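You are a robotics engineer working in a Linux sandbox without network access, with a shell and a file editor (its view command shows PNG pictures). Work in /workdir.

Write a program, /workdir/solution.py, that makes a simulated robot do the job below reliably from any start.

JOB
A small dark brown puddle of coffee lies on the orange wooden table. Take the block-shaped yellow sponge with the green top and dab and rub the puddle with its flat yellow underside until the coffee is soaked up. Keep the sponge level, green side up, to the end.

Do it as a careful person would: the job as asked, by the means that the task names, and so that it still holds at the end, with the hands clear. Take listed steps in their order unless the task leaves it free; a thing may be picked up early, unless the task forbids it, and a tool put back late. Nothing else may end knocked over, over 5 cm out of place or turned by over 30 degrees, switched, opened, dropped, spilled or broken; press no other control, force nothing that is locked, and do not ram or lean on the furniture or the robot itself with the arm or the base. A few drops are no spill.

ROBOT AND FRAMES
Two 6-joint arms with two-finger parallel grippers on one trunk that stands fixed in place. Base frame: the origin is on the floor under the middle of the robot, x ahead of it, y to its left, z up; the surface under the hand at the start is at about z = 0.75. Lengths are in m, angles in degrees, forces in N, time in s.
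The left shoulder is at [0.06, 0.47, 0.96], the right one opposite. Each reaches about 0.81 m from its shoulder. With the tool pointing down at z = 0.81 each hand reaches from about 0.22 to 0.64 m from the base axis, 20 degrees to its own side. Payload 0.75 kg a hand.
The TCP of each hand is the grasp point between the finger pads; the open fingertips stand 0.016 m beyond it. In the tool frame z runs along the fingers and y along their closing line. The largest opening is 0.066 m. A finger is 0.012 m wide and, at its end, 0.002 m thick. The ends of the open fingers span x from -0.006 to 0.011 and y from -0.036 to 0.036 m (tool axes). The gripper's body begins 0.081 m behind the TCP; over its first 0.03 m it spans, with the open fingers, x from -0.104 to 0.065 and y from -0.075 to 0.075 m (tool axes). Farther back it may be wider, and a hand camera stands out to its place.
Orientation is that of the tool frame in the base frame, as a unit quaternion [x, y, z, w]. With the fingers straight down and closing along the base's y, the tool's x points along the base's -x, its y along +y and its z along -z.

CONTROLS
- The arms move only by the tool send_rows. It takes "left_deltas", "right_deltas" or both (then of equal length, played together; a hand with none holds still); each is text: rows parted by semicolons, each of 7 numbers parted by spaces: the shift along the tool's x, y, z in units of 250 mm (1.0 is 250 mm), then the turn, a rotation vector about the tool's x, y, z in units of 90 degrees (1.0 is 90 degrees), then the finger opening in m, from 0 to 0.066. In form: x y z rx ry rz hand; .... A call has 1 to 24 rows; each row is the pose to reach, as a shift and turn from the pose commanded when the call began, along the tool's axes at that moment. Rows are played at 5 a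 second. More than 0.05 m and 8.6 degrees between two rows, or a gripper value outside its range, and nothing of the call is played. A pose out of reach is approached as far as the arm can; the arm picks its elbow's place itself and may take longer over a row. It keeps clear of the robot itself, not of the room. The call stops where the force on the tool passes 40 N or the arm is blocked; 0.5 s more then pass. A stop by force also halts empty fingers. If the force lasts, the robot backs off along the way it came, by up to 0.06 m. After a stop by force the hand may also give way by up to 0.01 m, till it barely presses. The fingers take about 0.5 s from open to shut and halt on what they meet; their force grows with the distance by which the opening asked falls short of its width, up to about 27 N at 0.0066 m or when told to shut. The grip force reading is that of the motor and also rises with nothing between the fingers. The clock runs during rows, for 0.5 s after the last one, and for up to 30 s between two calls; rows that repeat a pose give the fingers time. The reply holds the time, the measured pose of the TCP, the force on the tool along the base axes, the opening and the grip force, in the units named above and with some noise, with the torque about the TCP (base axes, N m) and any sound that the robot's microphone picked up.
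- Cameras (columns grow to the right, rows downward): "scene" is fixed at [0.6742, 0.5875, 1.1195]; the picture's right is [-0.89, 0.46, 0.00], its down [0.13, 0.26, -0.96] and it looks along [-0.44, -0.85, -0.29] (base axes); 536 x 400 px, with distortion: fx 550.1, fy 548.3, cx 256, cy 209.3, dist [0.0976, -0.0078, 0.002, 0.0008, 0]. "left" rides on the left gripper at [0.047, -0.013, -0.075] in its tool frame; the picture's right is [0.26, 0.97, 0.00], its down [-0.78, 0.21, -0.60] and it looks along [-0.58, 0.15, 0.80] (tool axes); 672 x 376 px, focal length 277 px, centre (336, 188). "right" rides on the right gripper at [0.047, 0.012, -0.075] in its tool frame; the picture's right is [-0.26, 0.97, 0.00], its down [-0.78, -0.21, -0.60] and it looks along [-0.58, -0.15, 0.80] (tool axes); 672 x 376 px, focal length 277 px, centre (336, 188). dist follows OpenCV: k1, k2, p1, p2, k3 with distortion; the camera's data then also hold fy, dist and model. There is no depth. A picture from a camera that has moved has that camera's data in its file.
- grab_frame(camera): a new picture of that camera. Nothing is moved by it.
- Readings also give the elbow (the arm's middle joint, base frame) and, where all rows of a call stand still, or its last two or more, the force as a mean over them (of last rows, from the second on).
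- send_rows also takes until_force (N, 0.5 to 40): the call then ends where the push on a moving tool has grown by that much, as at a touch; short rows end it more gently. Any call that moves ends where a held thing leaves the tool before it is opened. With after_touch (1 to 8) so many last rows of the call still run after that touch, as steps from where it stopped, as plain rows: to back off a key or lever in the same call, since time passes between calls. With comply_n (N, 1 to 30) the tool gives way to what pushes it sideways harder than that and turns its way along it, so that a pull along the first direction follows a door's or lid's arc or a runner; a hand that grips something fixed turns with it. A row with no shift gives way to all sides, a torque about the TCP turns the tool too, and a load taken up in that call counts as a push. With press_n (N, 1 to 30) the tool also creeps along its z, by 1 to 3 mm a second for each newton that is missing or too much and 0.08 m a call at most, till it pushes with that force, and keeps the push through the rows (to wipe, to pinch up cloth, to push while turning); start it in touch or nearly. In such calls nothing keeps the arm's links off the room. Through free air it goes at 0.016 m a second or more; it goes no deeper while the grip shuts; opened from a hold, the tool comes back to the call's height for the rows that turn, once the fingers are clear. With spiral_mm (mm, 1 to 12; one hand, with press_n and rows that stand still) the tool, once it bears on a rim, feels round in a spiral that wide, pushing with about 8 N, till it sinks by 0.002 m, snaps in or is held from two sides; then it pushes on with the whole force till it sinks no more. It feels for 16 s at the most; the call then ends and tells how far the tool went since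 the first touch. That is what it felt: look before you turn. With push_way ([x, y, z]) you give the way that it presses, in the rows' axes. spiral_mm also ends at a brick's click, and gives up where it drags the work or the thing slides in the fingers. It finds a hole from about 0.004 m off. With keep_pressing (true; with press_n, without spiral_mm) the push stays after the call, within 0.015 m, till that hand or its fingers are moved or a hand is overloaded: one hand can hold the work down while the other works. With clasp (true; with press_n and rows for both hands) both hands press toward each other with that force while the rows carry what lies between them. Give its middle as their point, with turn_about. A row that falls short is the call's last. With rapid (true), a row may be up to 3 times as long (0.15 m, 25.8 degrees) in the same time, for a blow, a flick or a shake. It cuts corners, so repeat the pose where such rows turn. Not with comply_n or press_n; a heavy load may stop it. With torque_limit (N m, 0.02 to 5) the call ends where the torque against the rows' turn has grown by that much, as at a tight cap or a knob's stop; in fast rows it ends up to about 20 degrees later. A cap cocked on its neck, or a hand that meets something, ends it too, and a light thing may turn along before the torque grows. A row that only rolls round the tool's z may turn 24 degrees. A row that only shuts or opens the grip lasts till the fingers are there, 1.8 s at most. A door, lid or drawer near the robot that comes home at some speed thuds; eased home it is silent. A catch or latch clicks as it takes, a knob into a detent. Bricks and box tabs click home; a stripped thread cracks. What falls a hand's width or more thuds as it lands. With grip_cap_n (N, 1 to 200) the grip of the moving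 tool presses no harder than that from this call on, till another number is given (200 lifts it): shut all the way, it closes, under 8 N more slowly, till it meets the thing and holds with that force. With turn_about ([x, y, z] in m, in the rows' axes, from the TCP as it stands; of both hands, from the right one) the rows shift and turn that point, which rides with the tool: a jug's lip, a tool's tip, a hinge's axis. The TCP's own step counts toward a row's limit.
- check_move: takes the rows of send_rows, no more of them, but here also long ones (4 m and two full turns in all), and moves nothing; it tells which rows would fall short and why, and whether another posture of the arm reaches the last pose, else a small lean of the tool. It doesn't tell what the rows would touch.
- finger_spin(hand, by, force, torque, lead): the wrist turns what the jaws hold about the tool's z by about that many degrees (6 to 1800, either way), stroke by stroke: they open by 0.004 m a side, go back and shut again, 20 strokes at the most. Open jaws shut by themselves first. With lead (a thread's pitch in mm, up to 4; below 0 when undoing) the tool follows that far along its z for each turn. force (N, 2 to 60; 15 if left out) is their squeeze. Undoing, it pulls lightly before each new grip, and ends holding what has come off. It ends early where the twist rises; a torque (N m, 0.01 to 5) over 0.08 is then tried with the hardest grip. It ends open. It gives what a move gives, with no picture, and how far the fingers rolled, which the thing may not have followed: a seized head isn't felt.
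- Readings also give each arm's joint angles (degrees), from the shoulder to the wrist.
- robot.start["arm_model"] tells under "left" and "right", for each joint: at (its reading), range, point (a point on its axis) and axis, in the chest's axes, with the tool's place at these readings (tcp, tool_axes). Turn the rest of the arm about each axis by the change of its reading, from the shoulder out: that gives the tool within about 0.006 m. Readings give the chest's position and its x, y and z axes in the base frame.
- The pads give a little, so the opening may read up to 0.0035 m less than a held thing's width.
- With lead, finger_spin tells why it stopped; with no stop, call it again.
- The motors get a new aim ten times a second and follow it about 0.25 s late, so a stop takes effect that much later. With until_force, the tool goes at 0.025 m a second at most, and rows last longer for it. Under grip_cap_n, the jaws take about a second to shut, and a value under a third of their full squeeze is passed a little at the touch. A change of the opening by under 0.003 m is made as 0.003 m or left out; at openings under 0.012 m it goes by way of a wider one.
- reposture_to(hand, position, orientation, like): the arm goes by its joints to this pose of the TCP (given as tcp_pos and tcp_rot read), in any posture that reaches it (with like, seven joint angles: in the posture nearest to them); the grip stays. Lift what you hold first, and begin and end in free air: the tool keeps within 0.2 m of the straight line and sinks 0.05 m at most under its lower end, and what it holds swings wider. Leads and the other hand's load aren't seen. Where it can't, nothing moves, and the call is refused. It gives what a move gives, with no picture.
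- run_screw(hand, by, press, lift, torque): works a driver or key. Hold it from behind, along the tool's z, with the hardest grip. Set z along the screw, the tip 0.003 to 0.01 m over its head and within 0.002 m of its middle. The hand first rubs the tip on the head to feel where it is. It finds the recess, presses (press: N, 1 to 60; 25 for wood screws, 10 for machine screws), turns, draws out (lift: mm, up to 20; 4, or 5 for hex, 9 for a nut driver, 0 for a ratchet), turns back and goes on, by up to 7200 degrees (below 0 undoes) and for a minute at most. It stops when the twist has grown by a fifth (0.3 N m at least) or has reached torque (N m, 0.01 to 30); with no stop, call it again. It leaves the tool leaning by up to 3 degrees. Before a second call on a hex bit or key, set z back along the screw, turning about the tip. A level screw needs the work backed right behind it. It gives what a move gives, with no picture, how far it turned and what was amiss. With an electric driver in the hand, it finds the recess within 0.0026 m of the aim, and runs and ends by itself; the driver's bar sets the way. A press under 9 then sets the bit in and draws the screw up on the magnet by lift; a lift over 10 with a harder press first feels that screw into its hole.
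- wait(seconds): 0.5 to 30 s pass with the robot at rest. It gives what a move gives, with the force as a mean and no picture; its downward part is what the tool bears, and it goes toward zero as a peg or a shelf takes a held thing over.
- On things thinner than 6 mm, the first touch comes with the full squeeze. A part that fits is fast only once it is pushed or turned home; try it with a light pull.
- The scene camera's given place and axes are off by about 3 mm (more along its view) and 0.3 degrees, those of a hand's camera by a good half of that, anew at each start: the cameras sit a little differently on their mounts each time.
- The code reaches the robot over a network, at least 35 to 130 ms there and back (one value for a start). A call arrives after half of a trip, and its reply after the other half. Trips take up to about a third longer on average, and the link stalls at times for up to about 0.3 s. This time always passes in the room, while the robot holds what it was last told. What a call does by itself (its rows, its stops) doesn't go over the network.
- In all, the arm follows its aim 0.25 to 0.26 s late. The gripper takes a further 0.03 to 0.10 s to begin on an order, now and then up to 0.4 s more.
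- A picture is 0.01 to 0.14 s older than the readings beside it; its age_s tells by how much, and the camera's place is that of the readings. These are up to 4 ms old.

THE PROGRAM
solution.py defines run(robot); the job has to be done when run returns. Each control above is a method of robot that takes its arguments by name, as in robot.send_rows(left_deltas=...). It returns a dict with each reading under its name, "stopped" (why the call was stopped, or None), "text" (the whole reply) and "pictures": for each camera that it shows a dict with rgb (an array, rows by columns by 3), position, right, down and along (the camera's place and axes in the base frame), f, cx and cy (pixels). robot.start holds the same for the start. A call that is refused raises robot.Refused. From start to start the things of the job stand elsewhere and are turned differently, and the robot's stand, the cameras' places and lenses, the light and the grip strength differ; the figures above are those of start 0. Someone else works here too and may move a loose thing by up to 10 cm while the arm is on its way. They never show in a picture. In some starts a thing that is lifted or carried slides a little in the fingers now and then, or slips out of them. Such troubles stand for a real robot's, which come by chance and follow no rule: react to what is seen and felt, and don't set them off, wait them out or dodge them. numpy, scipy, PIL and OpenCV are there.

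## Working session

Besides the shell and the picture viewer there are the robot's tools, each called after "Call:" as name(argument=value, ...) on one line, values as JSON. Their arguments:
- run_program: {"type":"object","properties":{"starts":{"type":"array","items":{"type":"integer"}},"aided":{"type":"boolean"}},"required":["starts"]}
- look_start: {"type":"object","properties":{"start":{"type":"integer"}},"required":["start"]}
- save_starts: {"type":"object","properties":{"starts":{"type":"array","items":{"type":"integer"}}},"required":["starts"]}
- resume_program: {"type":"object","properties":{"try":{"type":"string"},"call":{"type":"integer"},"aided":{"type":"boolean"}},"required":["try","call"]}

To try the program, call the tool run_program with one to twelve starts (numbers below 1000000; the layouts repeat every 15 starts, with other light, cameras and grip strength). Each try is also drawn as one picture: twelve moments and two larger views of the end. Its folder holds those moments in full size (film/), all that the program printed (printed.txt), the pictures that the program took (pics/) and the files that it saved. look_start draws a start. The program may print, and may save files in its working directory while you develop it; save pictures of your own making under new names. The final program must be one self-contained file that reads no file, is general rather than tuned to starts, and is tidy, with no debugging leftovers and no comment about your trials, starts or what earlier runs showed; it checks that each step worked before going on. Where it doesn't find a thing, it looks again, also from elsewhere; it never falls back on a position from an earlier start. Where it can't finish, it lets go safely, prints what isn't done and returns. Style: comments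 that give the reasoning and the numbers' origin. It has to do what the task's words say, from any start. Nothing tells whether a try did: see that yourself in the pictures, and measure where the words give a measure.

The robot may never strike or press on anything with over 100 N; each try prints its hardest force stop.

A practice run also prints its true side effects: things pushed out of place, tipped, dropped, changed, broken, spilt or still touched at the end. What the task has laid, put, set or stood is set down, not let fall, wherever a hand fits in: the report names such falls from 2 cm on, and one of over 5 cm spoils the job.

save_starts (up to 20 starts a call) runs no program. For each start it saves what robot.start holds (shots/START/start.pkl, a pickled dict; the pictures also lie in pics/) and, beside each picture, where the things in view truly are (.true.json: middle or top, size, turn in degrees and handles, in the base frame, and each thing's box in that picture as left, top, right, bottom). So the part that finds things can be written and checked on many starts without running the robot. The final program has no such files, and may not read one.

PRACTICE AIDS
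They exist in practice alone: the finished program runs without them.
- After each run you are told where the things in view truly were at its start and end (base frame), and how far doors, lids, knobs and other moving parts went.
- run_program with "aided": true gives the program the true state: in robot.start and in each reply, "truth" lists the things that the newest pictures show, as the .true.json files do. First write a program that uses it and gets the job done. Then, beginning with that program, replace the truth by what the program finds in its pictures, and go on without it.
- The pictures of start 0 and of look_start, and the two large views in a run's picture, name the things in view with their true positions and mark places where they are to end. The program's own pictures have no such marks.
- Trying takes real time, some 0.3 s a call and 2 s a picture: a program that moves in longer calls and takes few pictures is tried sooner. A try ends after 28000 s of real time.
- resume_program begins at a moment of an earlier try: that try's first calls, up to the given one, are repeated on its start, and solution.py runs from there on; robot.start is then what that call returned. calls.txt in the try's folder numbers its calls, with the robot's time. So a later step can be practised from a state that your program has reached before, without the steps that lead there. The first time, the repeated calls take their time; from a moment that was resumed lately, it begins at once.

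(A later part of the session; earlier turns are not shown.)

```bash
cd /workdir; ls; ls dev runs; cat dev/main.py
```

```text
dev
pics
runs
shots
solution.py
start0
dev:
a1.py
a2.py
a3.py
a4.py
a5.py
a6.py
build.sh
chk.py
devtools.py
e1.py
e10.py
e2.py
e3.py
e4.py
e5.py
e6.py
e7.py
e8.py
e9.py
ed.py
f_left.png
f_right.png
fing.pkl
flag.py
lib.py
lst.py
m_a.png
m_b.png
m_c.png
m_d.png
main.py
main_012.py
mont.py
p1.py
p2.py
rect.py
show.sh
sol.py
sum.sh
t.png
t1.py
t2.py
t3.py
t4.py
vis.py
vl.py

runs:
002_start7
003_start0
004_start1
005_start1
006_start1
007_start1
008_start1
009_start13
011_start0
011_start4
012_start1
012_start10
012_start11
012_start12
012_start13
012_start2
012_start3
012_start5
012_start6
012_start7
012_start8
012_start9
013_start5
013_start6
014_start2
014_start5
014_start6
014_start9
015_start14
015_start15
015_start16
015_start17
015_start18
015_start19
015_start20
015_start21
015_start22
015_start23
015_start24
015_start25
016_start11
016_start17
016_start19
016_start2
016_start24
"""Soak up a puddle of coffee with a sponge, keeping the sponge level.

1. Find the puddle. The arm with the nearer shoulder will wipe.
2. Find the sponge. If the wiping arm can't reach it with ease, the other arm
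   first sets it on a clear spot between the two.
3. Take the sponge by its long sides, dab and rub, and set it down on a dry spot.
4. Look at the place. If coffee is left, or any step went amiss, let go, look
   afresh and go on from 2.

Lengths are in m, angles in degrees. The hands truly lie some degrees off their
readings, but this changes little over short moves. So close work goes by the
sponge's pose as that hand's own camera sees it, in which the error cancels.
"""
from collections import namedtuple

import cv2
import numpy as np
from scipy import ndimage
from scipy.optimize import least_squares
from scipy.spatial.transform import Rotation

TABLE_Z = 0.75

# The sponge, as measured in pictures. Its pose is that of the middle of its top,
# with x along its length.
LENGTH, WIDTH, HEIGHT = 0.0944, 0.064, 0.032

OPEN = 0.066      # the largest opening: only 2 mm more than the sponge's width
SQUEEZED = 0.046  # the foam then pushes back with 5 to 6 N
GRIP_FELT = 2.5   # N, half of that
DEPTH = 0.022     # fingertips below the sponge's top, which keeps them 10 mm off the table
ROLL = 13         # sets one open fingertip 15 mm lower than the other
SHALLOW = 0.009   # so with the low tip this deep, the high one clears the top by 6 mm
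SLIDE = 0.066     # takes a finger from the sponge's middle past its end
CARRY = 0.030     # clears low things, yet a sponge that slips out lands flat
HOP = 0.015       # lift between two dabs
PRESS = 0.005     # the arm yields by about 1.4 N/mm, so this presses with a few newtons

# Shoulder to wrist is 0.606 at full stretch. Toward that, the joints' friction
# reads as ever more force, and comes near the 40 N stop.
EASY_REACH, FAIR_REACH, FULL_REACH = 0.515, 0.545, 0.585
WRIST_TO_TIPS = 0.216
# Leaning the fingers forward along the sponge adds reach. Beyond 35 the gripper's
# body comes down on low things; beyond 25 the wrist straightens out when wiping near by.
FETCH_TILTS, WIPE_TILTS = (0, 10, 20, 28, 35), (0, 10, 20, 25)

ATTEMPTS = 12     # two are needed if nothing goes amiss
ROUNDS = 3        # of wiping


class Setback(Exception):
    """A step did not work; the job can go on after a fresh look."""


class LostTouch(Setback):
    """The robot stopped a move because it lost touch with what it holds."""


class Impasse(Exception):
    """The job cannot go on."""


# ---------------------------------------------------------------- geometry

def turn(axis, degrees):
    return Rotation.from_euler(axis, degrees, degrees=True).as_matrix()


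def rotvec(rot):
    return Rotation.from_matrix(rot).as_rotvec()


def wrap(degrees):
    return (degrees + 180) % 360 - 180


def direction(degrees):
    return np.stack([np.cos(np.radians(degrees)), np.sin(np.radians(degrees))], -1)


def pointing(heading, tilt):
    """Tool axes with the fingers down, but leaning forward along heading by tilt."""
    return turn("z", heading) @ turn("y", -tilt) @ np.diag([-1.0, 1.0, -1.0])


class Pose:
    def __init__(self, pos, rot):
        self.pos, self.rot = np.array(pos, float), rot

    def __matmul__(self, other):
        return Pose(self.place(other.pos), self.rot @ other.rot)

    def __sub__(self, other):
        """Shift and rotation vector (radians) from other to self, in base axes."""
        return np.r_[self.pos - other.pos, rotvec(self.rot @ other.rot.T)]

    def __add__(self, change):
        return Pose(self.pos + change[:3], Rotation.from_rotvec(change[3:]).as_matrix() @ self.rot)

    def inverse(self):
        return Pose(-self.rot.T @ self.pos, self.rot.T)

    def place(self, points):
        return np.asarray(points) @ self.rot.T + self.pos

    def shifted(self, x=0, y=0, z=0):
        return Pose(self.place([x, y, z]), self.rot)

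    @property
    def heading(self):
        """Taken from the y axis, which stays level for the sponge and the tool alike."""
        return np.degrees(np.arctan2(-self.rot[0, 1], self.rot[1, 1]))


def lying(xy, heading):
    """A sponge that lies flat on the table."""
    return Pose([*xy[:2], TABLE_Z + HEIGHT], turn("z", heading))


def levelled(sponge, flat):
    """The sponge's place and heading, with the level of one that is known to lie flat."""
    return Pose(sponge.pos, flat.rot @ turn("z", sponge.heading - flat.heading))


def lie_alike(one, other, distance, degrees):
    return (np.linalg.norm(one.pos[:2] - other.pos[:2]) < distance
            and abs(wrap(2 * (one.heading - other.heading))) / 2 < degrees)


def fingertip(side, tilt):
    """The end of an open finger (tool axes; side 0 is midway between the two). Its edge is
    10 mm wide round x = 0.004, so with a tilt it reaches as deep as its rear corner."""
    return np.array([0.004, side * OPEN / 2, 0.016 + 0.005 * np.tan(np.radians(tilt))])


def tool_at(sponge, tilt, z, lead=1, y=OPEN / 2, roll=0):
    """The tool's pose that has the fingertip on side lead (+1 or -1) at y from the
    sponge's middle and z above its top, with the other tip raised by roll."""
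    rot = sponge.rot @ turn("x", -lead * roll) @ pointing(0, tilt)
    return Pose(sponge.place([0, lead * y, z]) - rot @ fingertip(lead, tilt), rot)


# ---------------------------------------------------------------- pictures

class View:
    """A picture with its camera."""

    def __init__(self, picture, on_hand):
        self.on_hand = on_hand
        self.rgb = np.asarray(picture["rgb"], np.float32)
        self.pos = np.array(picture["position"], float)
        self.axes = np.array([picture[key] for key in ("right", "down", "along")], float)
        self.focal = np.array([picture["f"], picture.get("fy", picture["f"])])
        self.centre = np.array([picture["cx"], picture["cy"]])
        self.dist = np.array(picture.get("dist", np.zeros(5)), float)

    def project(self, points):
        c = (points - self.pos) @ self.axes.T
        depth = np.maximum(c[..., 2], 1e-3)
        x, y = c[..., 0] / depth, c[..., 1] / depth
        k1, k2, p1, p2, k3 = self.dist
        r2 = np.minimum(x * x + y * y, 4.0)  # the polynomial folds back far outside the picture
        gain = 1 + r2 * (k1 + r2 * (k2 + r2 * k3))
        u = x * gain + 2 * p1 * x * y + p2 * (r2 + 2 * x * x)
        v = y * gain + 2 * p2 * x * y + p1 * (r2 + 2 * y * y)
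        return np.stack([u, v], -1) * self.focal + self.centre

    def on_plane(self, pixels, z):
        ideal = ((pixels - self.centre) / self.focal).reshape(-1, 1, 2)
        xy = cv2.undistortPoints(ideal, np.eye(3), self.dist)[:, 0]
        rays = np.c_[xy, np.ones(len(xy))] @ self.axes
        return self.pos + rays * ((z - self.pos[2]) / np.minimum(rays[:, 2], -1e-3))[:, None]


def sample(image, pixels):
    return ndimage.map_coordinates(image, [pixels[..., 1], pixels[..., 0]], order=1, mode="nearest")


def find_edges(image, points, normals, span):
    """The dark-to-bright steps within span px of points, to a fraction of a pixel,
    and whether each is a clear step."""
    t = np.linspace(-span, span, 29)
    profile = sample(image, points[:, None] + normals[:, None] * t[:, None])
    dark, bright = profile[:, :3].mean(1), profile[:, -3:].mean(1)
    share = np.clip((profile - dark[:, None]) / np.maximum(bright - dark, 1)[:, None], 0, 1)
    shift = (0.5 - share.mean(1)) * (t[1] - t[0]) * len(t)
    return points + normals * shift[:, None], bright - dark > 0.2 * (bright + dark + 10)


# The outline of an open finger's end as its camera sees it (tool axes).
FINGER_END = np.array([[0.0128, 0.0353, 0.001], [0.009, 0.033, 0.016],
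                       [-0.0013, 0.033, 0.016], [-0.0035, 0.033, 0.001]])


def mount_error(view, tool):
    """How far a hand camera sits from its given place (tool axes), judged by where it
    shows the open fingers, and the share of their outline that could be made out."""
    starts, ends = (tool.place(np.r_[part, part * [1, -1, 1]]) for part in (FINGER_END[:-1], FINGER_END[1:]))
    along = np.linspace(0.2, 0.8, 8)[:, None, None]
    points = (starts + (ends - starts) * along).reshape(-1, 3)
    sides = (view.project(ends) - view.project(starts)) * np.repeat([-1, 1], 3)[:, None]
    normals = np.tile(sides[:, ::-1] * [1, -1] / np.linalg.norm(sides, axis=1)[:, None], (len(along), 1))
    light = cv2.GaussianBlur(view.rgb.max(2), (0, 0), 0.6)

    # Search 6 mm each way (three times the stated error) for the best contrast, then refine.
    steps = np.linspace(-0.006, 0.006, 17)
    errors = np.stack(np.meshgrid(steps, steps, steps), -1).reshape(-1, 3)
    pixels = view.project(points - (errors @ tool.rot.T)[:, None])
    inner, outer = sample(light, pixels - 2 * normals), sample(light, pixels + 2 * normals)
    error = errors[np.argmax(((outer - inner) / (outer + inner + 10)).mean(1))]
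    for _ in range(2):
        edges, clear = find_edges(light, view.project(points - tool.rot @ error), normals, 3.5)

        def residual(e):
            off = ((view.project(points - tool.rot @ e) - edges) * normals).sum(1)
            return np.r_[off[clear], e / 0.004]

        error = least_squares(residual, error, loss="soft_l1", f_scale=0.5, x_scale=0.001).x
    return error, clear.mean()


# ---------------------------------------------------------------- finding the sponge

def green_layer(corner=0.0075, bevel=0.002, thickness=0.0072):
    """Points round the sponge's green layer; their hull in a picture is its outline."""
    points = []
    for inset, z in ((bevel, 0), (0.3 * bevel, -0.3 * bevel), (0, -bevel), (0, -thickness)):
        for quarter, signs in enumerate(((1, 1), (-1, 1), (-1, -1), (1, -1))):
            middle = (np.array([LENGTH, WIDTH]) / 2 - corner) * signs
            rim = middle + (corner - inset) * direction(90 * quarter + np.linspace(0, 90, 6))
            points += [[*xy, z] for xy in rim]
    return np.array(points)


GREEN_LAYER = green_layer()


def green_mask(view):
    r, g, b = cv2.split(cv2.GaussianBlur(view.rgb, (0, 0), 1.0))
    # A colour cast moves red and blue opposite ways, so green is held against their mean:
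    # it is 1.2 times that even where the lamp's sheen greys the top. Overexposed wood
    # would pass too, were it not for its full red.
    return ndimage.binary_opening((g > r) & (g > 1.1 * (r + b) / 2 + 4) & (r < 220), np.ones((3, 3)))


def green_patches(view):
    """For each green patch its outline, and the points of it that are true edges:
    those against the table or the yellow foam, not a finger or the picture's border."""
    mask = green_mask(view).astype(np.uint8)
    slope_y, slope_x = np.gradient(cv2.GaussianBlur(mask.astype(np.float32), (0, 0), 2.0))
    for contour in cv2.findContours(mask, cv2.RETR_EXTERNAL, cv2.CHAIN_APPROX_NONE)[0]:
        if cv2.contourArea(contour) < 250:  # a third of the sponge at 1 m
            continue
        outline = contour[:, 0].astype(float)
        points = outline[((outline > 4) & (outline < np.array(mask.shape[::-1]) - 5)).all(1)][::2]
        normals = -np.c_[sample(slope_x, points), sample(slope_y, points)]
        normals /= np.linalg.norm(normals, axis=1)[:, None] + 1e-9
        edges, clear = find_edges(view.rgb[..., 0], points + normals, normals, 4.0)
        if clear.sum() >= 15:
            yield outline, edges[clear]


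def outside_by(view, sponge, pixels):
    """How far pixels lie outside the green layer's outline, and that outline's length."""
    drawn = view.project(sponge.place(GREEN_LAYER))
    hull = drawn[cv2.convexHull(drawn.astype(np.float32), returnPoints=False)[:, 0]]
    sides = np.roll(hull, -1, 0) - hull
    lengths = np.linalg.norm(sides, axis=1) + 1e-9
    normals = sides[:, ::-1] * [1, -1] / lengths[:, None]
    return (pixels @ normals.T - (hull * normals).sum(1)).max(1), lengths.sum()


def fit_sponge(view, edges, guess):
    """The pose near guess that fits the edges best, and the share of the outline that
    they bear out. Edges that don't fit count against it."""
    # What a guess may be off by: it settles only what the edges leave open. In height and
    # level that is the error of the camera's given place, which is small for the fixed one.
    height, level = (0.02, 5) if view.on_hand else (0.003, 0.5)
    spread = np.r_[0.02, 0.02, height, np.radians([level, level, 10])]
    # Edges are good to 0.5 px, but neighbours share their errors: count 40 at most.
    weight = np.sqrt(min(1, 40 / len(edges))) / 0.5

    def residual(x, soft):
        off = outside_by(view, guess + x * spread, edges)[0]
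        return np.r_[weight * off / (1 + (off / soft) ** 2) ** 0.25, x]

    x = np.zeros(6)
    for soft in (2.0, 0.7):
        x = least_squares(residual, x, args=(soft,), max_nfev=30).x
    sponge = guess + x * spread
    off, perimeter = outside_by(view, sponge, edges)
    fitting = np.abs(off) < max(1.0, perimeter / 600)
    trace('   fit', len(edges), 'miss', np.abs(off).mean().round(2), 'fitting', fitting.mean().round(2), 'perim', round(perimeter), quiet=True)  #DEV
    return sponge, 2.2 * (fitting.sum() - 2 * (~fitting).sum()) / perimeter  # edges lie 2.2 px apart


def locate_sponge(view, expected=None, least=0.4, slant=12):
    """The sponge lying green side up, with at least that share of its outline seen; else None.
    The limits of height and slant allow for the arm's readings (6 degrees off, at 0.3 m)."""
    best = None
    for outline, edges in green_patches(view):
        flat = view.on_plane(outline, TABLE_Z + HEIGHT)[:, :2]
        middle, _, angle = cv2.minAreaRect(flat.astype(np.float32))
        # A patch that is partly hidden doesn't tell which way is lengthwise.
        guesses = [lying(middle, angle), lying(middle, angle + 90)]
        for guess in ([expected] if expected else []) + guesses:
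            sponge, share = fit_sponge(view, edges, guess)
            level = abs(sponge.pos[2] - TABLE_Z - HEIGHT) < 0.035 and sponge.rot[2, 2] > np.cos(np.radians(slant))
            trace('   cand', sponge.pos, round(sponge.heading, 1), 'share', round(share, 2), level, quiet=True)  #DEV
< truncated lines 411-774 >
...here.
                self.check_hold(look=True)
                places = places[np.argmin([np.linalg.norm(goal.pos - self.held.pos) for goal in goals]):]
            else:
                self.check_hold(look=height >= HOP)
                return
        raise Setback("the hold on the sponge is unsteady")

    def lower(self, xy, heading, press):
        """Down on the table at xy. The stop on the way learns the sag for a move downward."""
        self.carry([xy], heading, 0.006, step=0.01)
        self.carry([xy], heading, -press, step=0.004)

    def rub(self, strokes, press):
        """Down on the table, along each stroke (a list of places), and up. With one place, it is a dab."""
        self.carry(strokes[0][:1], None, HOP)
        self.lower(strokes[0][0], None, press)
        for stroke in strokes:
            self.carry(stroke, None, -press, step=0.007)
        self.carry(strokes[-1][-1:], None, HOP, step=0.01)

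    def let_go(self):
        """From any state to open fingers, clear of the sponge."""
        if self.hold:
            if self.feels_grip:
                self.lower(self.held.pos, self.held.heading, 0.001)
            self.sponge, self.hold = self.flat_at(self.held.pos, self.held.heading, 0), None
        if self.opening < OPEN:
            self.open_wide()
        if self.sponge:
            self.withdraw()
            self.sponge = None
        if self.pose.pos[2] < TABLE_Z + 0.1:
            self.go(Pose([*self.pose.pos[:2], TABLE_Z + 0.11], self.pose.rot), step=0.015, learn=False)

    def withdraw(self):
        """Gets the open fingers off the sponge. It is so light that it follows the least friction, and
        a fingertip drawn up past its rim can hook it. So they slide off its end, a little downhill,
        which presses it on the table; and the hand rises only once both tips are seen to be clear."""
        flat, place = self.sponge, None
        for _ in range(8):
            seen = locate_sponge(self.view(), self.sponge, 0.25, slant=30) or self.sponge
            trace_tips(self, seen)  #DEV
            tips = [self.tips_on(seen, side) for side in (1, -1)]
            if all(z > 0.002 or abs(x) > SLIDE - 0.009 or abs(y) > WIDTH / 2 + 0.008 for x, y, z in tips):
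                return
            # Should it hang in the fingers, aiming by its place on the table takes it down again.
            self.sponge = levelled(seen, flat)
            self.sponge.pos[2] = min(seen.pos[2], flat.pos[2] + 0.003)
            place = place or self.sponge
            x, y, z = self.tips_on(self.sponge)
            if abs(y) > 0.01:
                # Not astride: a finger rests on its top.
                self.go(tool_at(self.sponge.shifted(x=x, y=y), self.tilt, 0.008), step=0.005)
            elif np.linalg.norm(seen.pos[:2] - place.pos[:2]) > 0.03:
                # It has come along: put it back and let go anew.
                trace('PUT BACK')  #DEV
                self.set_opening(SQUEEZED)
                self.go(place @ self.sponge.inverse() @ self.pose, step=0.01, learn=False)
                self.sponge = place
                self.open_wide()
            else:
                lowest = max(z - 0.004, 0.006 - HEIGHT)
                for back, depth in np.linspace((x, z), (-SLIDE, lowest), 4)[1:]:
                    self.go(tool_at(self.sponge.shifted(x=back), self.tilt, depth), step=0.006)
        raise Setback("the sponge clings to the fingers")


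# ---------------------------------------------------------------- the job

class Job:
    def __init__(self, robot):
        self.robot = robot
        self.hands = [Hand(robot, side) for side in ("left", "right")]
        self.wiper = self.helper = None
        self.middle = None    # of the puddle
        self.puddle = None    # the map's cells that have been seen wet
        self.around = None    # bare wood round them
        self.free = None      # cells that the sponge may pass over
        self.home = None      # where the sponge was found
        self.rounds = 0
        self.dry = False

    def scene(self):
        return View(self.robot.grab_frame(camera="scene")["pictures"]["scene"], on_hand=False)

    def look_around(self):
        """Sets of pictures from ever more places: with the hands parked, then over each part of the table."""
        for hand in self.hands:
            hand.park()
        yield [self.scene()] + [hand.view() for hand in self.hands]
        for hand in self.hands:
            for x, y in ((0.35, 0.06), (0.52, 0.08), (0.55, 0.25), (0.38, 0.25)):
                view = hand.view_from_above(np.array([x, y * np.sign(hand.shoulder[1])]))
                hand.park()
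                yield [view]

    def inspect(self):
        """The puddle's place as the wiper's camera and the scene camera show it."""
        return read_surface(self.wiper.view_from_above(self.middle)), read_surface(self.scene())

    def find_puddle(self):
        for views in self.look_around():
            puddles = [p for p in (puddle_in(read_surface(view)) for view in views) if p is not None]
            if not puddles:
                continue
            self.middle = CELLS[max(puddles, key=np.sum)].mean(0)
            self.wiper, self.helper = sorted(self.hands, key=lambda hand: np.linalg.norm(hand.shoulder[:2] - self.middle))
            # Look from close by, and once more if that wasn't aimed at its middle.
            for _ in range(3):
                close, scene = self.inspect()
                puddle = puddle_in(close)
                if puddle is None or np.linalg.norm(CELLS[puddle].mean(0) - self.middle) < 0.02:
                    break
                self.middle = CELLS[puddle].mean(0)
            self.wiper.park()
            if puddle is not None:
                # Either camera may misplace it by 2 or 3 cm, and the scene camera may show only a
                # part. So both places count.
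                self.puddle = puddle | laid_on(puddle, scene)
                self.puddle |= scene.wet & (distance_from(self.puddle) < 0.015)
                self.around = close.bare
                trace('PUDDLE', CELLS[puddle].mean(0), puddle.sum(), CELLS[self.puddle].mean(0), self.puddle.sum(), self.wiper.side)  #DEV
                return
        raise Impasse("no puddle of coffee was found")

    def find_sponge(self):
        """The sponge's pose. Also maps the free table: a cell is free if any camera sees wood there."""
        self.free = self.around | self.puddle
        for views in self.look_around():
            for view in views:
                self.free |= read_surface(view).bare
            for view in views:
                sponge = locate_sponge(view)
                if sponge:
                    # The size in the picture tells the distance less well than the table's height does.
                    sponge = lying(view.on_plane(view.project(sponge.pos), TABLE_Z + HEIGHT)[0], sponge.heading)
                    under = np.abs(sponge.inverse().place(np.dstack([CELLS, 0 * CELLS[..., 0]]))[..., :2])
                    self.free |= (under < [LENGTH / 2 + 0.02, WIDTH / 2 + 0.02]).all(-1)
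                    self.free = ndimage.binary_closing(self.free, iterations=3)
                    trace_map(self)  #DEV
                    return sponge
        raise Impasse("the sponge was not found lying green side up")

    def choose_spot(self, reach, near):
        """A dry, free spot for the sponge: within easy reach (given for all cells), with room round
        it, and as close to near as that allows."""
        room = distance_from(~self.free | self.puddle)
        cost = (3 * np.maximum(reach - EASY_REACH, 0) + 0.2 * np.linalg.norm(CELLS - near[:2], axis=-1)
                - np.minimum(room, 0.1))
        # The sponge's corners lie 0.057 from its middle. The gripper's body spans 0.13 from its
        # axis, and has to stay clear of the trunk.
        cost[(room < 0.07) | (reach > FULL_REACH) | (CELLS[..., 0] < 0.32)] = np.inf
        if np.isinf(cost.min()):
            raise Setback("there is no free spot for the sponge")
        trace('SPOT', CELLS.reshape(-1, 2)[cost.argmin()], 'room', room.flat[cost.argmin()], 'reach', reach.flat[cost.argmin()])  #DEV
        return CELLS.reshape(-1, 2)[cost.argmin()]

    def lanes(self):
        """Arcs about the wiper's shoulder that cover the puddle, the middle one first. Along such an
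        arc only the waist turns, so the sponge keeps its height. Each is a list of places."""
        shoulder, cells = self.wiper.shoulder[:2], CELLS[self.puddle]
        radii, bearings = np.linalg.norm(cells - shoulder, axis=1), self.wiper.bearing(cells)
        # The flat of the underside reaches 0.04 from its middle, of which 0.015 is kept as a
        # margin. Each further round goes wider, in case the pictures misplace the puddle.
        wider = 0.012 * self.rounds
        inner, outer = sorted((radii.min() + 0.025 - wider, radii.max() - 0.025 + wider))
        lanes = np.linspace(inner, outer, int((outer - inner) / 0.04) + 2)
        # The sponge's middle runs from rim to rim, which leaves half its width as a margin.
        beyond = np.degrees(wider / inner)
        arc = direction(np.linspace(bearings.min() - beyond, bearings.max() + beyond, 9))
        room = distance_from(~self.free)
        result = []
        for radius in sorted(lanes, key=lambda r: abs(r - lanes.mean())):
            # Two discs of 0.042, 0.016 before and behind its middle, cover the sponge.
            fits = np.all([room[cell_of(shoulder + (radius + d) * arc)] > 0.042 for d in (-0.016, 0.016)], 0)
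            if fits.any():
                result.append(shoulder + radius * arc[fits])
        if not result:
            raise Setback("there is no room to wipe")
        trace('LANES', lanes, [len(r) for r in result], bearings.min(), bearings.max())  #DEV
        return result

    def plan(self, sponge, lanes):
        """Which hand takes the sponge and how, and where and with what heading it sets it down."""
        wiper, helper, places = self.wiper, self.helper, np.concatenate(lanes)
        direct = wiper.choose_grip(sponge, WIPE_TILTS, lambda tilt: wiper.reach(places, wiper.bearing(places), tilt).max())
        if direct.reach > FAIR_REACH:
            # The helper sets it between the arms, lengthwise to the wiper, either end first.
            spot = self.choose_spot(np.maximum(helper.reach(CELLS, 0, 0), wiper.reach(CELLS, wiper.bearing(CELLS), 20)), sponge.pos)
            headings = (wiper.bearing(spot), wiper.bearing(spot) + 180)

            def reach_there(heading, tilt):
                return max(helper.reach(xy, heading, tilt) for xy in (spot, spot - SLIDE * direction(heading)))

            grip = helper.choose_grip(sponge, FETCH_TILTS, lambda tilt: min(reach_there(h, tilt) for h in headings))
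            if grip.reach < FULL_REACH:
                return helper, grip, spot, min(headings, key=lambda h: (max(reach_there(h, grip.tilt), EASY_REACH)
                                                                       + 0.0002 * abs(wrap(h - grip.heading))))
        if direct.reach > FULL_REACH:
            raise Impasse("the sponge is out of reach")
        return wiper, direct, self.choose_spot(wiper.reach(CELLS, wiper.bearing(CELLS), direct.tilt), self.home), None

    def wipe(self, lanes):
        """Dabs take up the bulk, so that rubbing doesn't push it about; rubbing takes the film.
        Each further round presses 2 mm deeper, in case the sponge had hardly touched."""
        hand, press = self.wiper, PRESS + 0.002 * self.rounds
        first = lanes[0]
        dabs = [first[len(first) // 2], first[len(first) // 8], first[-1 - len(first) // 8]]
        hand.carry(dabs[:1], None, CARRY)
        for xy in dabs:
            hand.rub([[xy]], press)
        for lane in lanes:
            hand.rub([lane, lane[::-1], lane], press)
        hand.carry(lanes[-1][-1:], None, CARRY)
        self.rounds += 1

    def is_dry(self):
        """Whether the puddle's place is seen, as bare wood. What is still wet joins the puddle."""
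        close, scene = self.inspect()
        wet = (close.wet | scene.wet) & (distance_from(self.puddle) < 0.04)
        seen = (close.bare | scene.bare)[self.puddle].mean()
        self.puddle |= wet
        trace('DRY? wet cells', wet.sum(), 'seen', seen)  #DEV
        return wet.sum() * CELL ** 2 < 10e-6 and seen > 0.95  # 10 square mm: less than a drop

    def attempt(self):
        """One hand takes the sponge, wipes if it is the wiper, and sets it down."""
        sponge, lanes = self.find_sponge(), self.lanes()
        if self.home is None:
            self.home = sponge.pos
        # The sponge may be moved while the hand is on its way: plan anew till it lies as expected.
        for _ in range(4):
            hand, grip, spot, heading = self.plan(sponge, lanes)
            trace('PLAN', hand.side, sponge.pos, round(sponge.heading), grip, spot, heading)  #DEV
            (self.helper if hand is self.wiper else self.wiper).park()
            expected, sponge = sponge, hand.survey(sponge, grip)
            if lie_alike(sponge, expected, 0.02, 12):
                break
        else:
            raise Setback("the sponge does not lie where it is expected")
        hand.take(sponge)
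        if hand is self.wiper:
            self.wipe(lanes)
        hand.carry([spot], heading, CARRY)
        hand.let_go()
        if hand is self.wiper:
            self.dry = self.is_dry()

    def let_go(self):
        """Whether both hands have got clear."""
        for _ in range(3):
            try:
                for hand in self.hands:
                    hand.let_go()
                return True
            except (Setback, self.robot.Refused) as why:
                print(f"Letting go again: {why}")
        return False

    def do(self):
        for _ in range(ATTEMPTS):
            try:
                if self.puddle is None:
                    self.find_puddle()
                if not self.dry and self.rounds < ROUNDS:
                    self.attempt()
                if self.dry:
                    self.find_sponge()  # parks the hands, and sees that it lies level
                    return
                if self.rounds == ROUNDS:
                    raise Impasse("some coffee is still on the table")
            except (Setback, self.robot.Refused) as why:
                print(f"Looking again: {why}")
                if not self.let_go():
                    raise Impasse("a hand is not clear of the sponge") from why
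        raise Impasse("too many steps went amiss")


def run(robot):
    job = Job(robot)
    try:
        job.do()
        print("The coffee is soaked up; the sponge lies level and the hands are clear.")
    except Impasse as why:
        job.let_go()
        print(f"Not done: {why}. The coffee is {'' if job.dry else 'not '}soaked up.")
    finally:  #DEV
        trace_save()  #DEV
```

```bash
cd /workdir; sed -n 262,460p dev/main.py
```

```text
def outside_by(view, sponge, pixels):
    """How far pixels lie outside the green layer's outline, and that outline's length."""
    drawn = view.project(sponge.place(GREEN_LAYER))
    hull = drawn[cv2.convexHull(drawn.astype(np.float32), returnPoints=False)[:, 0]]
    sides = np.roll(hull, -1, 0) - hull
    lengths = np.linalg.norm(sides, axis=1) + 1e-9
    normals = sides[:, ::-1] * [1, -1] / lengths[:, None]
    return (pixels @ normals.T - (hull * normals).sum(1)).max(1), lengths.sum()


def fit_sponge(view, edges, guess):
    """The pose near guess that fits the edges best, and the share of the outline that
    they bear out. Edges that don't fit count against it."""
    # What a guess may be off by: it settles only what the edges leave open. In height and
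    # level that is the error of the camera's given place, which is small for the fixed one.
    height, level = (0.02, 5) if view.on_hand else (0.003, 0.5)
    spread = np.r_[0.02, 0.02, height, np.radians([level, level, 10])]
    # Edges are good to 0.5 px, but neighbours share their errors: count 40 at most.
    weight = np.sqrt(min(1, 40 / len(edges))) / 0.5

    def residual(x, soft):
        off = outside_by(view, guess + x * spread, edges)[0]
        return np.r_[weight * off / (1 + (off / soft) ** 2) ** 0.25, x]

    x = np.zeros(6)
    for soft in (2.0, 0.7):
        x = least_squares(residual, x, args=(soft,), max_nfev=30).x
    sponge = guess + x * spread
    off, perimeter = outside_by(view, sponge, edges)
    fitting = np.abs(off) < max(1.0, perimeter / 600)
    trace('   fit', len(edges), 'miss', np.abs(off).mean().round(2), 'fitting', fitting.mean().round(2), 'perim', round(perimeter), quiet=True)  #DEV
    return sponge, 2.2 * (fitting.sum() - 2 * (~fitting).sum()) / perimeter  # edges lie 2.2 px apart


def locate_sponge(view, expected=None, least=0.4, slant=12):
    """The sponge lying green side up, with at least that share of its outline seen; else None.
    The limits of height and slant allow for the arm's readings (6 degrees off, at 0.3 m)."""
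    best = None
    for outline, edges in green_patches(view):
        flat = view.on_plane(outline, TABLE_Z + HEIGHT)[:, :2]
        middle, _, angle = cv2.minAreaRect(flat.astype(np.float32))
        # A patch that is partly hidden doesn't tell which way is lengthwise.
        guesses = [lying(middle, angle), lying(middle, angle + 90)]
        for guess in ([expected] if expected else []) + guesses:
            sponge, share = fit_sponge(view, edges, guess)
            level = abs(sponge.pos[2] - TABLE_Z - HEIGHT) < 0.035 and sponge.rot[2, 2] > np.cos(np.radians(slant))
            trace('   cand', sponge.pos, round(sponge.heading, 1), 'share', round(share, 2), level, quiet=True)  #DEV
            if level and share > least:
                best, least = sponge, share
                if guess is expected:
                    break
    if best and expected and abs(wrap(best.heading - expected.heading)) > 90:
        best = Pose(best.pos, best.rot @ turn("z", 180))
    trace('  located', best and (best.pos, round(best.heading, 1)), 'share', round(least, 2))  #DEV
    return best


# ---------------------------------------------------------------- mapping the table

# A map of the table's top, over all that the arms can work on.
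CELL = 0.002
MAP_X, MAP_Y = np.arange(0.15, 0.75, CELL), np.arange(-0.55, 0.55, CELL)
CELLS = np.stack(np.meshgrid(MAP_X, MAP_Y, indexing="ij"), -1)

Surface = namedtuple("Surface", "wet bare")


def cell_of(xy):
    index = np.rint((np.asarray(xy) - CELLS[0, 0]) / CELL).astype(int)
    return tuple(np.clip(index, 0, np.array(CELLS.shape[:2]) - 1).T)


def distance_from(mask):
    return ndimage.distance_transform_edt(~mask) * CELL if mask.any() else np.ones(mask.shape)


def read_surface(view):
    """Where a picture shows coffee, and where bare wood. Colours count relative to the
    wood's, since exposure and colour cast differ from camera to camera."""
    pixels = view.project(np.dstack([CELLS, np.full(CELLS.shape[:2], TABLE_Z)])).astype(np.float32)
    r, g, b = cv2.split(cv2.GaussianBlur(cv2.remap(view.rgb, pixels, None, cv2.INTER_LINEAR), (0, 0), 0.6) + 1)
    orange = (r > 90) & (g > 0.55 * r) & (g < 0.97 * r) & (b < 0.7 * g)
    if not orange.any():
        return Surface(orange, orange)
    # The wood's green is at most 0.74 of its red; more means that the red is overexposed.
    wood_green = np.median(g[orange])
    red, green = r / max(np.median(r[orange]), wood_green / 0.74), g / wood_green
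    # Coffee keeps about 0.55 of the wood's red and 0.33 of its green. Shadows and dried
    # stains dim both alike, and the fingers are darker still.
    coffee = (red > 0.33) & (green < 0.8 * red) & (green < 0.62) & (b < 1.1 * g)
    # The lamp's white reflection is coffee too, where it lies within 25 mm of it all round.
    between = distance_from(distance_from(coffee) > 0.025) > 0.025
    wet = coffee | (between & (red > 0.55) & (b > 0.62 * r))
    return Surface(wet, ~wet & (red > 0.4) & (green > 0.8 * red) & (g < 1.02 * r) & (b < 0.75 * g))


def puddle_in(surface):
    """The broadest wet patch, if over 25 mm wide (red handles and wires are narrower),
    with any splashes within 15 mm of it; else None."""
    inside = distance_from(~ndimage.binary_closing(surface.wet, iterations=2))
    if inside.max() < 0.0125:
        return None
    groups = ndimage.label(distance_from(surface.wet) < 0.0075)[0]
    return surface.wet & (groups == groups.flat[inside.argmax()])


def laid_on(puddle, surface):
    """A puddle from one picture, shifted by up to 4 cm to agree with what another shows of it."""
    most = round(0.04 / CELL)
    agrees = np.pad(surface.wet.astype(float) - surface.bare, most)
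    rows, columns = np.nonzero(puddle)
    shifts = [(i, j) for i in range(-most, most + 1) for j in range(-most, most + 1)]
    best = max(shifts, key=lambda s: agrees[rows + most + s[0], columns + most + s[1]].sum() - np.hypot(*s))
    trace('  shift', best)  #DEV
    return np.roll(puddle, best, (0, 1))


# ---------------------------------------------------------------- one arm

class Chain:
    """An arm's kinematics, from the robot's own model of it."""

    JOINTS = [0, 1, 3, 4, 5, 6]  # of the seven readings, the third is no joint

    def __init__(self, start, side):
        model, chest = start["arm_model"][side], np.array(start["chest position"])
        self.at = np.radians(model["at"])[self.JOINTS]
        self.points = np.array(model["point"])[self.JOINTS] + chest
        self.axes = np.array(model["axis"])[self.JOINTS]
        self.tool = Pose(model["tcp"] + chest, Rotation.from_matrix(np.transpose(model["tool_axes"])).as_matrix())

    def forward(self, angles):
        """The tool's pose and the Jacobian."""
        link, axes, points = Pose(np.zeros(3), np.eye(3)), [], []
        for axis, point, angle in zip(self.axes, self.points, angles - self.at):
            axes.append(link.rot @ axis)
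            points.append(link.place(point))
            rot = Rotation.from_rotvec(axis * angle).as_matrix()
            link = link @ Pose(point - rot @ point, rot)
        tool = link @ self.tool
        return tool, np.c_[np.cross(axes, tool.pos - points), axes].T

    def after(self, angles, change):
        """The joint angles after the tool's pose has changed by so much."""
        goal = self.forward(angles)[0] + change
        for _ in range(40):
            tool, jacobian = self.forward(angles)
            step = np.linalg.solve(jacobian.T @ jacobian + 1e-6 * np.eye(6), jacobian.T @ (goal - tool))
            angles = angles + step / max(1, np.abs(step).max() / 0.3)
            if np.abs(step).max() < 1e-5:
                break
        return angles


class Arm:
    """Moves one arm to poses in the frame of its readings, and takes its pictures."""

    # Friction leaves each joint short of its aim by this much, whichever way it
    # moves (the measured lag, from the shoulder to the wrist).
    STICK = np.radians([0.13, 1.25, 0.5, 0.15, 0.25, 0.2])

    def __init__(self, robot, side):
        self.robot, self.side, self.reply = robot, side, robot.start
        self.chain = Chain(robot.start, side)
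        self.shoulder = self.chain.points[1]
        self.aim, self.opening = self.pose, OPEN  # as last commanded
        self.sag = np.zeros(6)                    # what the aim needs on top, learnt on the way
        self.mount, self.mount_share = np.zeros(3), 0
        self.parked = False

    @property
    def pose(self):
        return Pose(self.reply[f"{self.side}_tcp_pos"],
                    Rotation.from_quat(self.reply[f"{self.side}_tcp_rot"]).as_matrix())

    @property
    def width(self):
        return self.reply[f"{self.side}_width"]

    @property
    def feels_grip(self):
        return self.width < SQUEEZED + 0.005 and self.reply[f"{self.side}_grasp_force"] > GRIP_FELT

    def bearing(self, xy):
        return np.degrees(np.arctan2(xy[..., 1] - self.shoulder[1], xy[..., 0] - self.shoulder[0]))

    def reach(self, xy, heading, tilt):
        """Shoulder to wrist with the fingers on a sponge at xy."""
        lean, rise = WRIST_TO_TIPS * direction(90 - tilt)
        level = np.linalg.norm(xy[..., :2] - lean * direction(heading) - self.shoulder[:2], axis=-1)
        return np.hypot(level, TABLE_Z + HEIGHT + rise - self.shoulder[2])

    def play(self, poses):
        """Sends poses as rows. Returns why the robot stopped, or None."""
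        self.parked = False
        for first in range(0, len(poses), 24):
            part = poses[first:first + 24]
            steps = [self.aim.inverse() @ pose for pose in part]
```

```bash
cd /workdir; sed -n 460,640p dev/main.py; cat dev/devtools.py dev/build.sh dev/ed.py
```

```text
            steps = [self.aim.inverse() @ pose for pose in part]
            rows = [(*step.pos / 0.25, *rotvec(step.rot) / (np.pi / 2), self.opening) for step in steps]
            text = "; ".join(" ".join(f"{value:.5f}" for value in row) for row in rows)
            self.reply = self.robot.send_rows(**{f"{self.side}_deltas": text})
            trace_reply(self)  #DEV
            if self.reply["stopped"]:
                self.aim = self.pose
                return self.reply["stopped"]
            self.aim = part[-1]
        return None

    def way_to(self, goal, step):
        """Rows from the aim to goal. The wrist rolls the way that keeps it within its range."""
        swing = (wrap(goal.heading - self.bearing(goal.pos)) - wrap(self.aim.heading - self.bearing(self.aim.pos))
                 + self.bearing(goal.pos) - self.bearing(self.aim.pos))
        rest = Pose(goal.pos, turn("z", -swing) @ goal.rot) - self.aim
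        degrees = abs(swing) + np.degrees(np.linalg.norm(rest[3:]))
        count = int(max(np.linalg.norm(rest[:3]) / step, degrees / 7.5)) + 1  # a row may turn 8.6
        poses = [self.aim + rest * k / count for k in range(1, count + 1)]
        return [Pose(pose.pos, turn("z", swing * k / count) @ pose.rot) for k, pose in enumerate(poses, 1)]

    def go(self, *goals, step=0.03, learn=True):
        """Moves through goals, step per row, and returns what is left to the last one.
        learn is for free air only: against a touch it would press ever harder."""
        angles = np.radians(self.reply[f"{self.side}_joint angles"])[Chain.JOINTS]
        aim, pose, rows = self.aim, self.pose, []
        for goal in goals:
            # Aim beyond the goal by what friction will hold back of each joint that moves.
            reached = self.chain.after(angles, goal - pose)
            lead = self.chain.forward(reached)[1] @ (self.STICK * np.clip((reached - angles) / np.radians(0.15), -1, 1))
            rows += self.way_to(goal + (self.sag + lead), step)
            self.aim, pose, angles = rows[-1], goal, reached
        self.aim = aim
        stopped = self.play(rows + rows[-1:])
        if stopped:
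            raise (LostTouch if "left the tool" in stopped else Setback)(stopped)
        miss = goals[-1] - self.pose
        trace('    miss', miss[:3] * 1000, np.degrees(miss[3:]))  #DEV
        if np.linalg.norm(miss[:3]) > 0.03:
            raise Setback(f"the {self.side} arm fell short of its goal")
        if learn:
            self.sag += 0.8 * miss
        return miss

    def set_opening(self, opening):
        # Foam that gives way between the fingers can stop a call as if it had left them.
        self.opening = opening
        for _ in range(3):
            if not self.play([self.aim] * 5):
                return

    def open_wide(self):
        """Opened in one go, the fingers may end 0.7 mm short and still pinch the sponge. A last
        short step (the gripper makes none under 3 mm) brings them to their stop."""
        for _ in range(3):
            self.set_opening(OPEN - 0.005)
            self.set_opening(OPEN)
            if self.width > OPEN - 0.00015:
                return

    def view(self, calibrate=False):
        self.reply = self.robot.grab_frame(camera=self.side)
        view = View(self.reply["pictures"][self.side], on_hand=True)
        if calibrate:
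            error, share = mount_error(view, self.pose)
            trace('  mount', error * 1000, share)  #DEV
            if share >= self.mount_share:
                self.mount, self.mount_share = error, share
        view.pos += self.pose.rot @ self.mount
        return view

    def view_from_above(self, xy):
        """A picture that shows xy midway between the fingertips, where 0.1 m round it are in
        plain view: the camera looks past the TCP 25 degrees ahead of the tool's axis."""
        heading, tilt = self.bearing(xy), 10
        back, up = 0.2 * direction(90 - 25 - tilt)
        self.go(Pose([*(xy - back * direction(heading)), TABLE_Z + up], pointing(heading, tilt)), learn=False)
        return self.view()

    def park(self):
        """High up on its own side, out of the other arm's way, looking at the table's middle."""
        if not self.parked:
            inward = -np.sign(self.shoulder[1])
            xy = self.shoulder[:2] + 0.3 * direction(40 * inward)
            self.go(Pose([*xy, TABLE_Z + 0.25], pointing(55 * inward, 10)), step=0.04, learn=False)
            self.parked = True


# ---------------------------------------------------------------- handling the sponge

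Grip = namedtuple("Grip", "heading tilt reach")


class Hand(Arm):
    """Takes, carries and lets go of the sponge."""

    def __init__(self, robot, side):
        super().__init__(robot, side)
        self.sponge = None   # where it last lay flat between this hand's fingers
        self.hold = None     # the tool's pose in the sponge's frame while it is squeezed
        self.outline = None  # and its green top in the hand's picture
        self.tilt = 0

    def choose_grip(self, sponge, tilts, later_reach):
        """The way to take the sponge that strains the arm least, here and where it has to go:
        later_reach(tilt). Other things equal, an upright tool and an untwisted wrist."""
        options = []
        for heading in (sponge.heading, sponge.heading + 180):
            twist = abs(wrap(heading - self.bearing(sponge.pos)))
            for tilt in tilts if twist < 130 else ():
                here, later = self.reach(sponge.pos, heading, tilt), later_reach(tilt)
                strain = max(here - EASY_REACH, 0) + max(later - EASY_REACH, 0)
                options.append((strain + 0.0003 * tilt + 0.00005 * twist, Grip(heading, tilt, here)))
        return min(options)[1]

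    def see_sponge(self, expected, least, calibrate=False):
        sponge = locate_sponge(self.view(calibrate), expected, least)
        if sponge is None:
            raise Setback("the sponge is not lying flat before the fingers")
        trace_tips(self, sponge)  #DEV
        return sponge

    def tips_on(self, sponge, side=0):
        """An open fingertip, or the point midway between the two, in the sponge's frame."""
        return (sponge.inverse() @ self.pose).place(fingertip(side, self.tilt))

    def survey(self, sponge, grip):
        """Hovers where the whole sponge is in view, and returns its pose."""
        self.tilt, sponge = grip.tilt, lying(sponge.pos, grip.heading)
        self.go(tool_at(sponge.shifted(x=-0.02 - 0.001 * self.tilt), self.tilt, 0.045))
        return self.see_sponge(sponge, 0.4, calibrate=True)

    def straddle(self, sponge):
        """Brings a finger down each side of the sponge. With 1 mm to spare a side, going straight
        down would catch an edge and tip it. So one finger goes down first, well clear, and
        pushes the sponge a little; that puts the other just past the far edge."""
        # The wrist leans to the first finger's side: toward the shoulder, for reach.
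        lead = np.sign(sponge.rot[:, 1] @ (self.shoulder - sponge.pos)) or 1
        clear = WIDTH / 2 + 0.006

        def at(y, z, roll=ROLL):
            return tool_at(sponge, self.tilt, z, lead, y, roll)

        for z in (0.020, 0.010, 0.004):  # short steps, in which the sag is learnt
            self.go(at(clear, z))
        expected, sponge = sponge, self.see_sponge(sponge, 0.25)
        if not lie_alike(sponge, expected, 0.010, 6):
            raise Setback("the sponge has been moved")
        self.go(at(clear, -0.003))
        for _ in range(3):
            if abs(self.go(at(clear, -SHALLOW))[2]) < 0.002:
                break
        # Push 3 mm, and 2 mm more with each third of the roll, so that the first finger stays in touch.
        self.go(at(WIDTH / 2 - 0.003, -SHALLOW), step=0.003)
        for third in (1, 2, 3):
            self.go(at(WIDTH / 2 - 0.003 - 0.002 * third, -SHALLOW, ROLL * (1 - third / 3)), learn=False)
        self.sponge = sponge.shifted(y=-lead * 0.010)

        # A finger caught on the edge would dent the outline or tilt the sponge. One that only rubs
        # does so a little too, so the level stays the one seen before the touch.
        for depths in ((0.016, DEPTH), (DEPTH,), (DEPTH,), ()):
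            seen = self.see_sponge(self.sponge, 0.25)
            x, y, z = self.tips_on(seen)
            if abs(y) > 0.004 or abs(x) > 0.02 or seen.rot[:, 2] @ sponge.rot[:, 2] < np.cos(np.radians(6)):
                raise Setback("the sponge is not squarely between the fingers")
            self.sponge = levelled(seen, sponge)
            if abs(z + DEPTH) < 0.0035:
                return
            for depth in depths:
                self.go(tool_at(self.sponge.shifted(x=x, y=y), self.tilt, -depth), step=0.004)
        raise Setback("the fingers did not get down beside the sponge")

    def take(self, sponge):
        self.straddle(sponge)
        self.set_opening(SQUEEZED)
        self.outline = green_mask(self.view())
        if not self.feels_grip:
            raise Setback("the fingers closed on nothing")
        self.hold = self.sponge.inverse() @ self.pose
        self.carry([self.held.pos], self.held.heading, CARRY, step=0.01)



import pickle
np.set_printoptions(precision=3, suppress=True, linewidth=220)
OUT = []; MAPS = []
def trace(*a, quiet=False):
    OUT.append(' '.join(str(x) for x in a))
_print = print
def print(*a):
    _print(*a); trace('PRINT', *a)
def trace_reply(h):
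    r = h.reply; s = h.side
    trace(f"{s[0].upper()} t={r['clock']} p={np.array(r[s+'_tcp_pos'])} F={r[s+'_ft_force']} w={r[s+'_width']} g={r[s+'_grasp_force']} q={np.round(r[s+'_joint angles']).astype(int).tolist()} {r['stopped'] or ''} { {k: v for k, v in r.items() if not k.startswith(('left', 'right', 'chest', 'clock', 'stopped', 'text', 'pictures'))} or ''}")
def trace_tips(h, sp):
    rel = sp.inverse() @ h.pose
    trace('  TIPS', *[np.round(rel.place(fingertip(k, h.tilt)) * 1000, 1) for k in (1, -1)], 'rel', np.round(np.degrees(rotvec(rel.rot @ pointing(0, h.tilt).T)), 1), 'n', sp.rot[:, 2])
def trace_held(h):
    v = h.view(); m = green_mask(v)
    trace('  HELD', m.sum(), np.round(np.argwhere(m).mean(0), 1) if m.any() else None)
def trace_map(job):
    cv2.imwrite(f'map{len(MAPS)}.png', (job.free * 150 + job.puddle * 100).astype(np.uint8)[::-1, ::-1]); MAPS.append(0)
def trace_save():
    open('out.txt', 'w').write('\n'.join(OUT) + '\n')
cd /workdir/dev
if [ "$1" = final ]; then grep -v '#DEV' main.py > ../solution.py; else cat main.py devtools.py > ../solution.py; fi
cat main.py devtools.py > sol.py
python -c "import ast;ast.parse(open('../solution.py').read())"
s=open('/workdir/dev/main.py').read()
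def rep(a,b):
    global s
    assert s.count(a)==1,(s.count(a),a)
    s=s.replace(a,b)
def cut(a,b,new):
    global s
    assert s.count(a)==1,(s.count(a),a)
    i=s.index(a); j=s.index(b,i)
    s=s[:i]+new+s[j:]
def done(): open('/workdir/dev/main.py','w').write(s)
```

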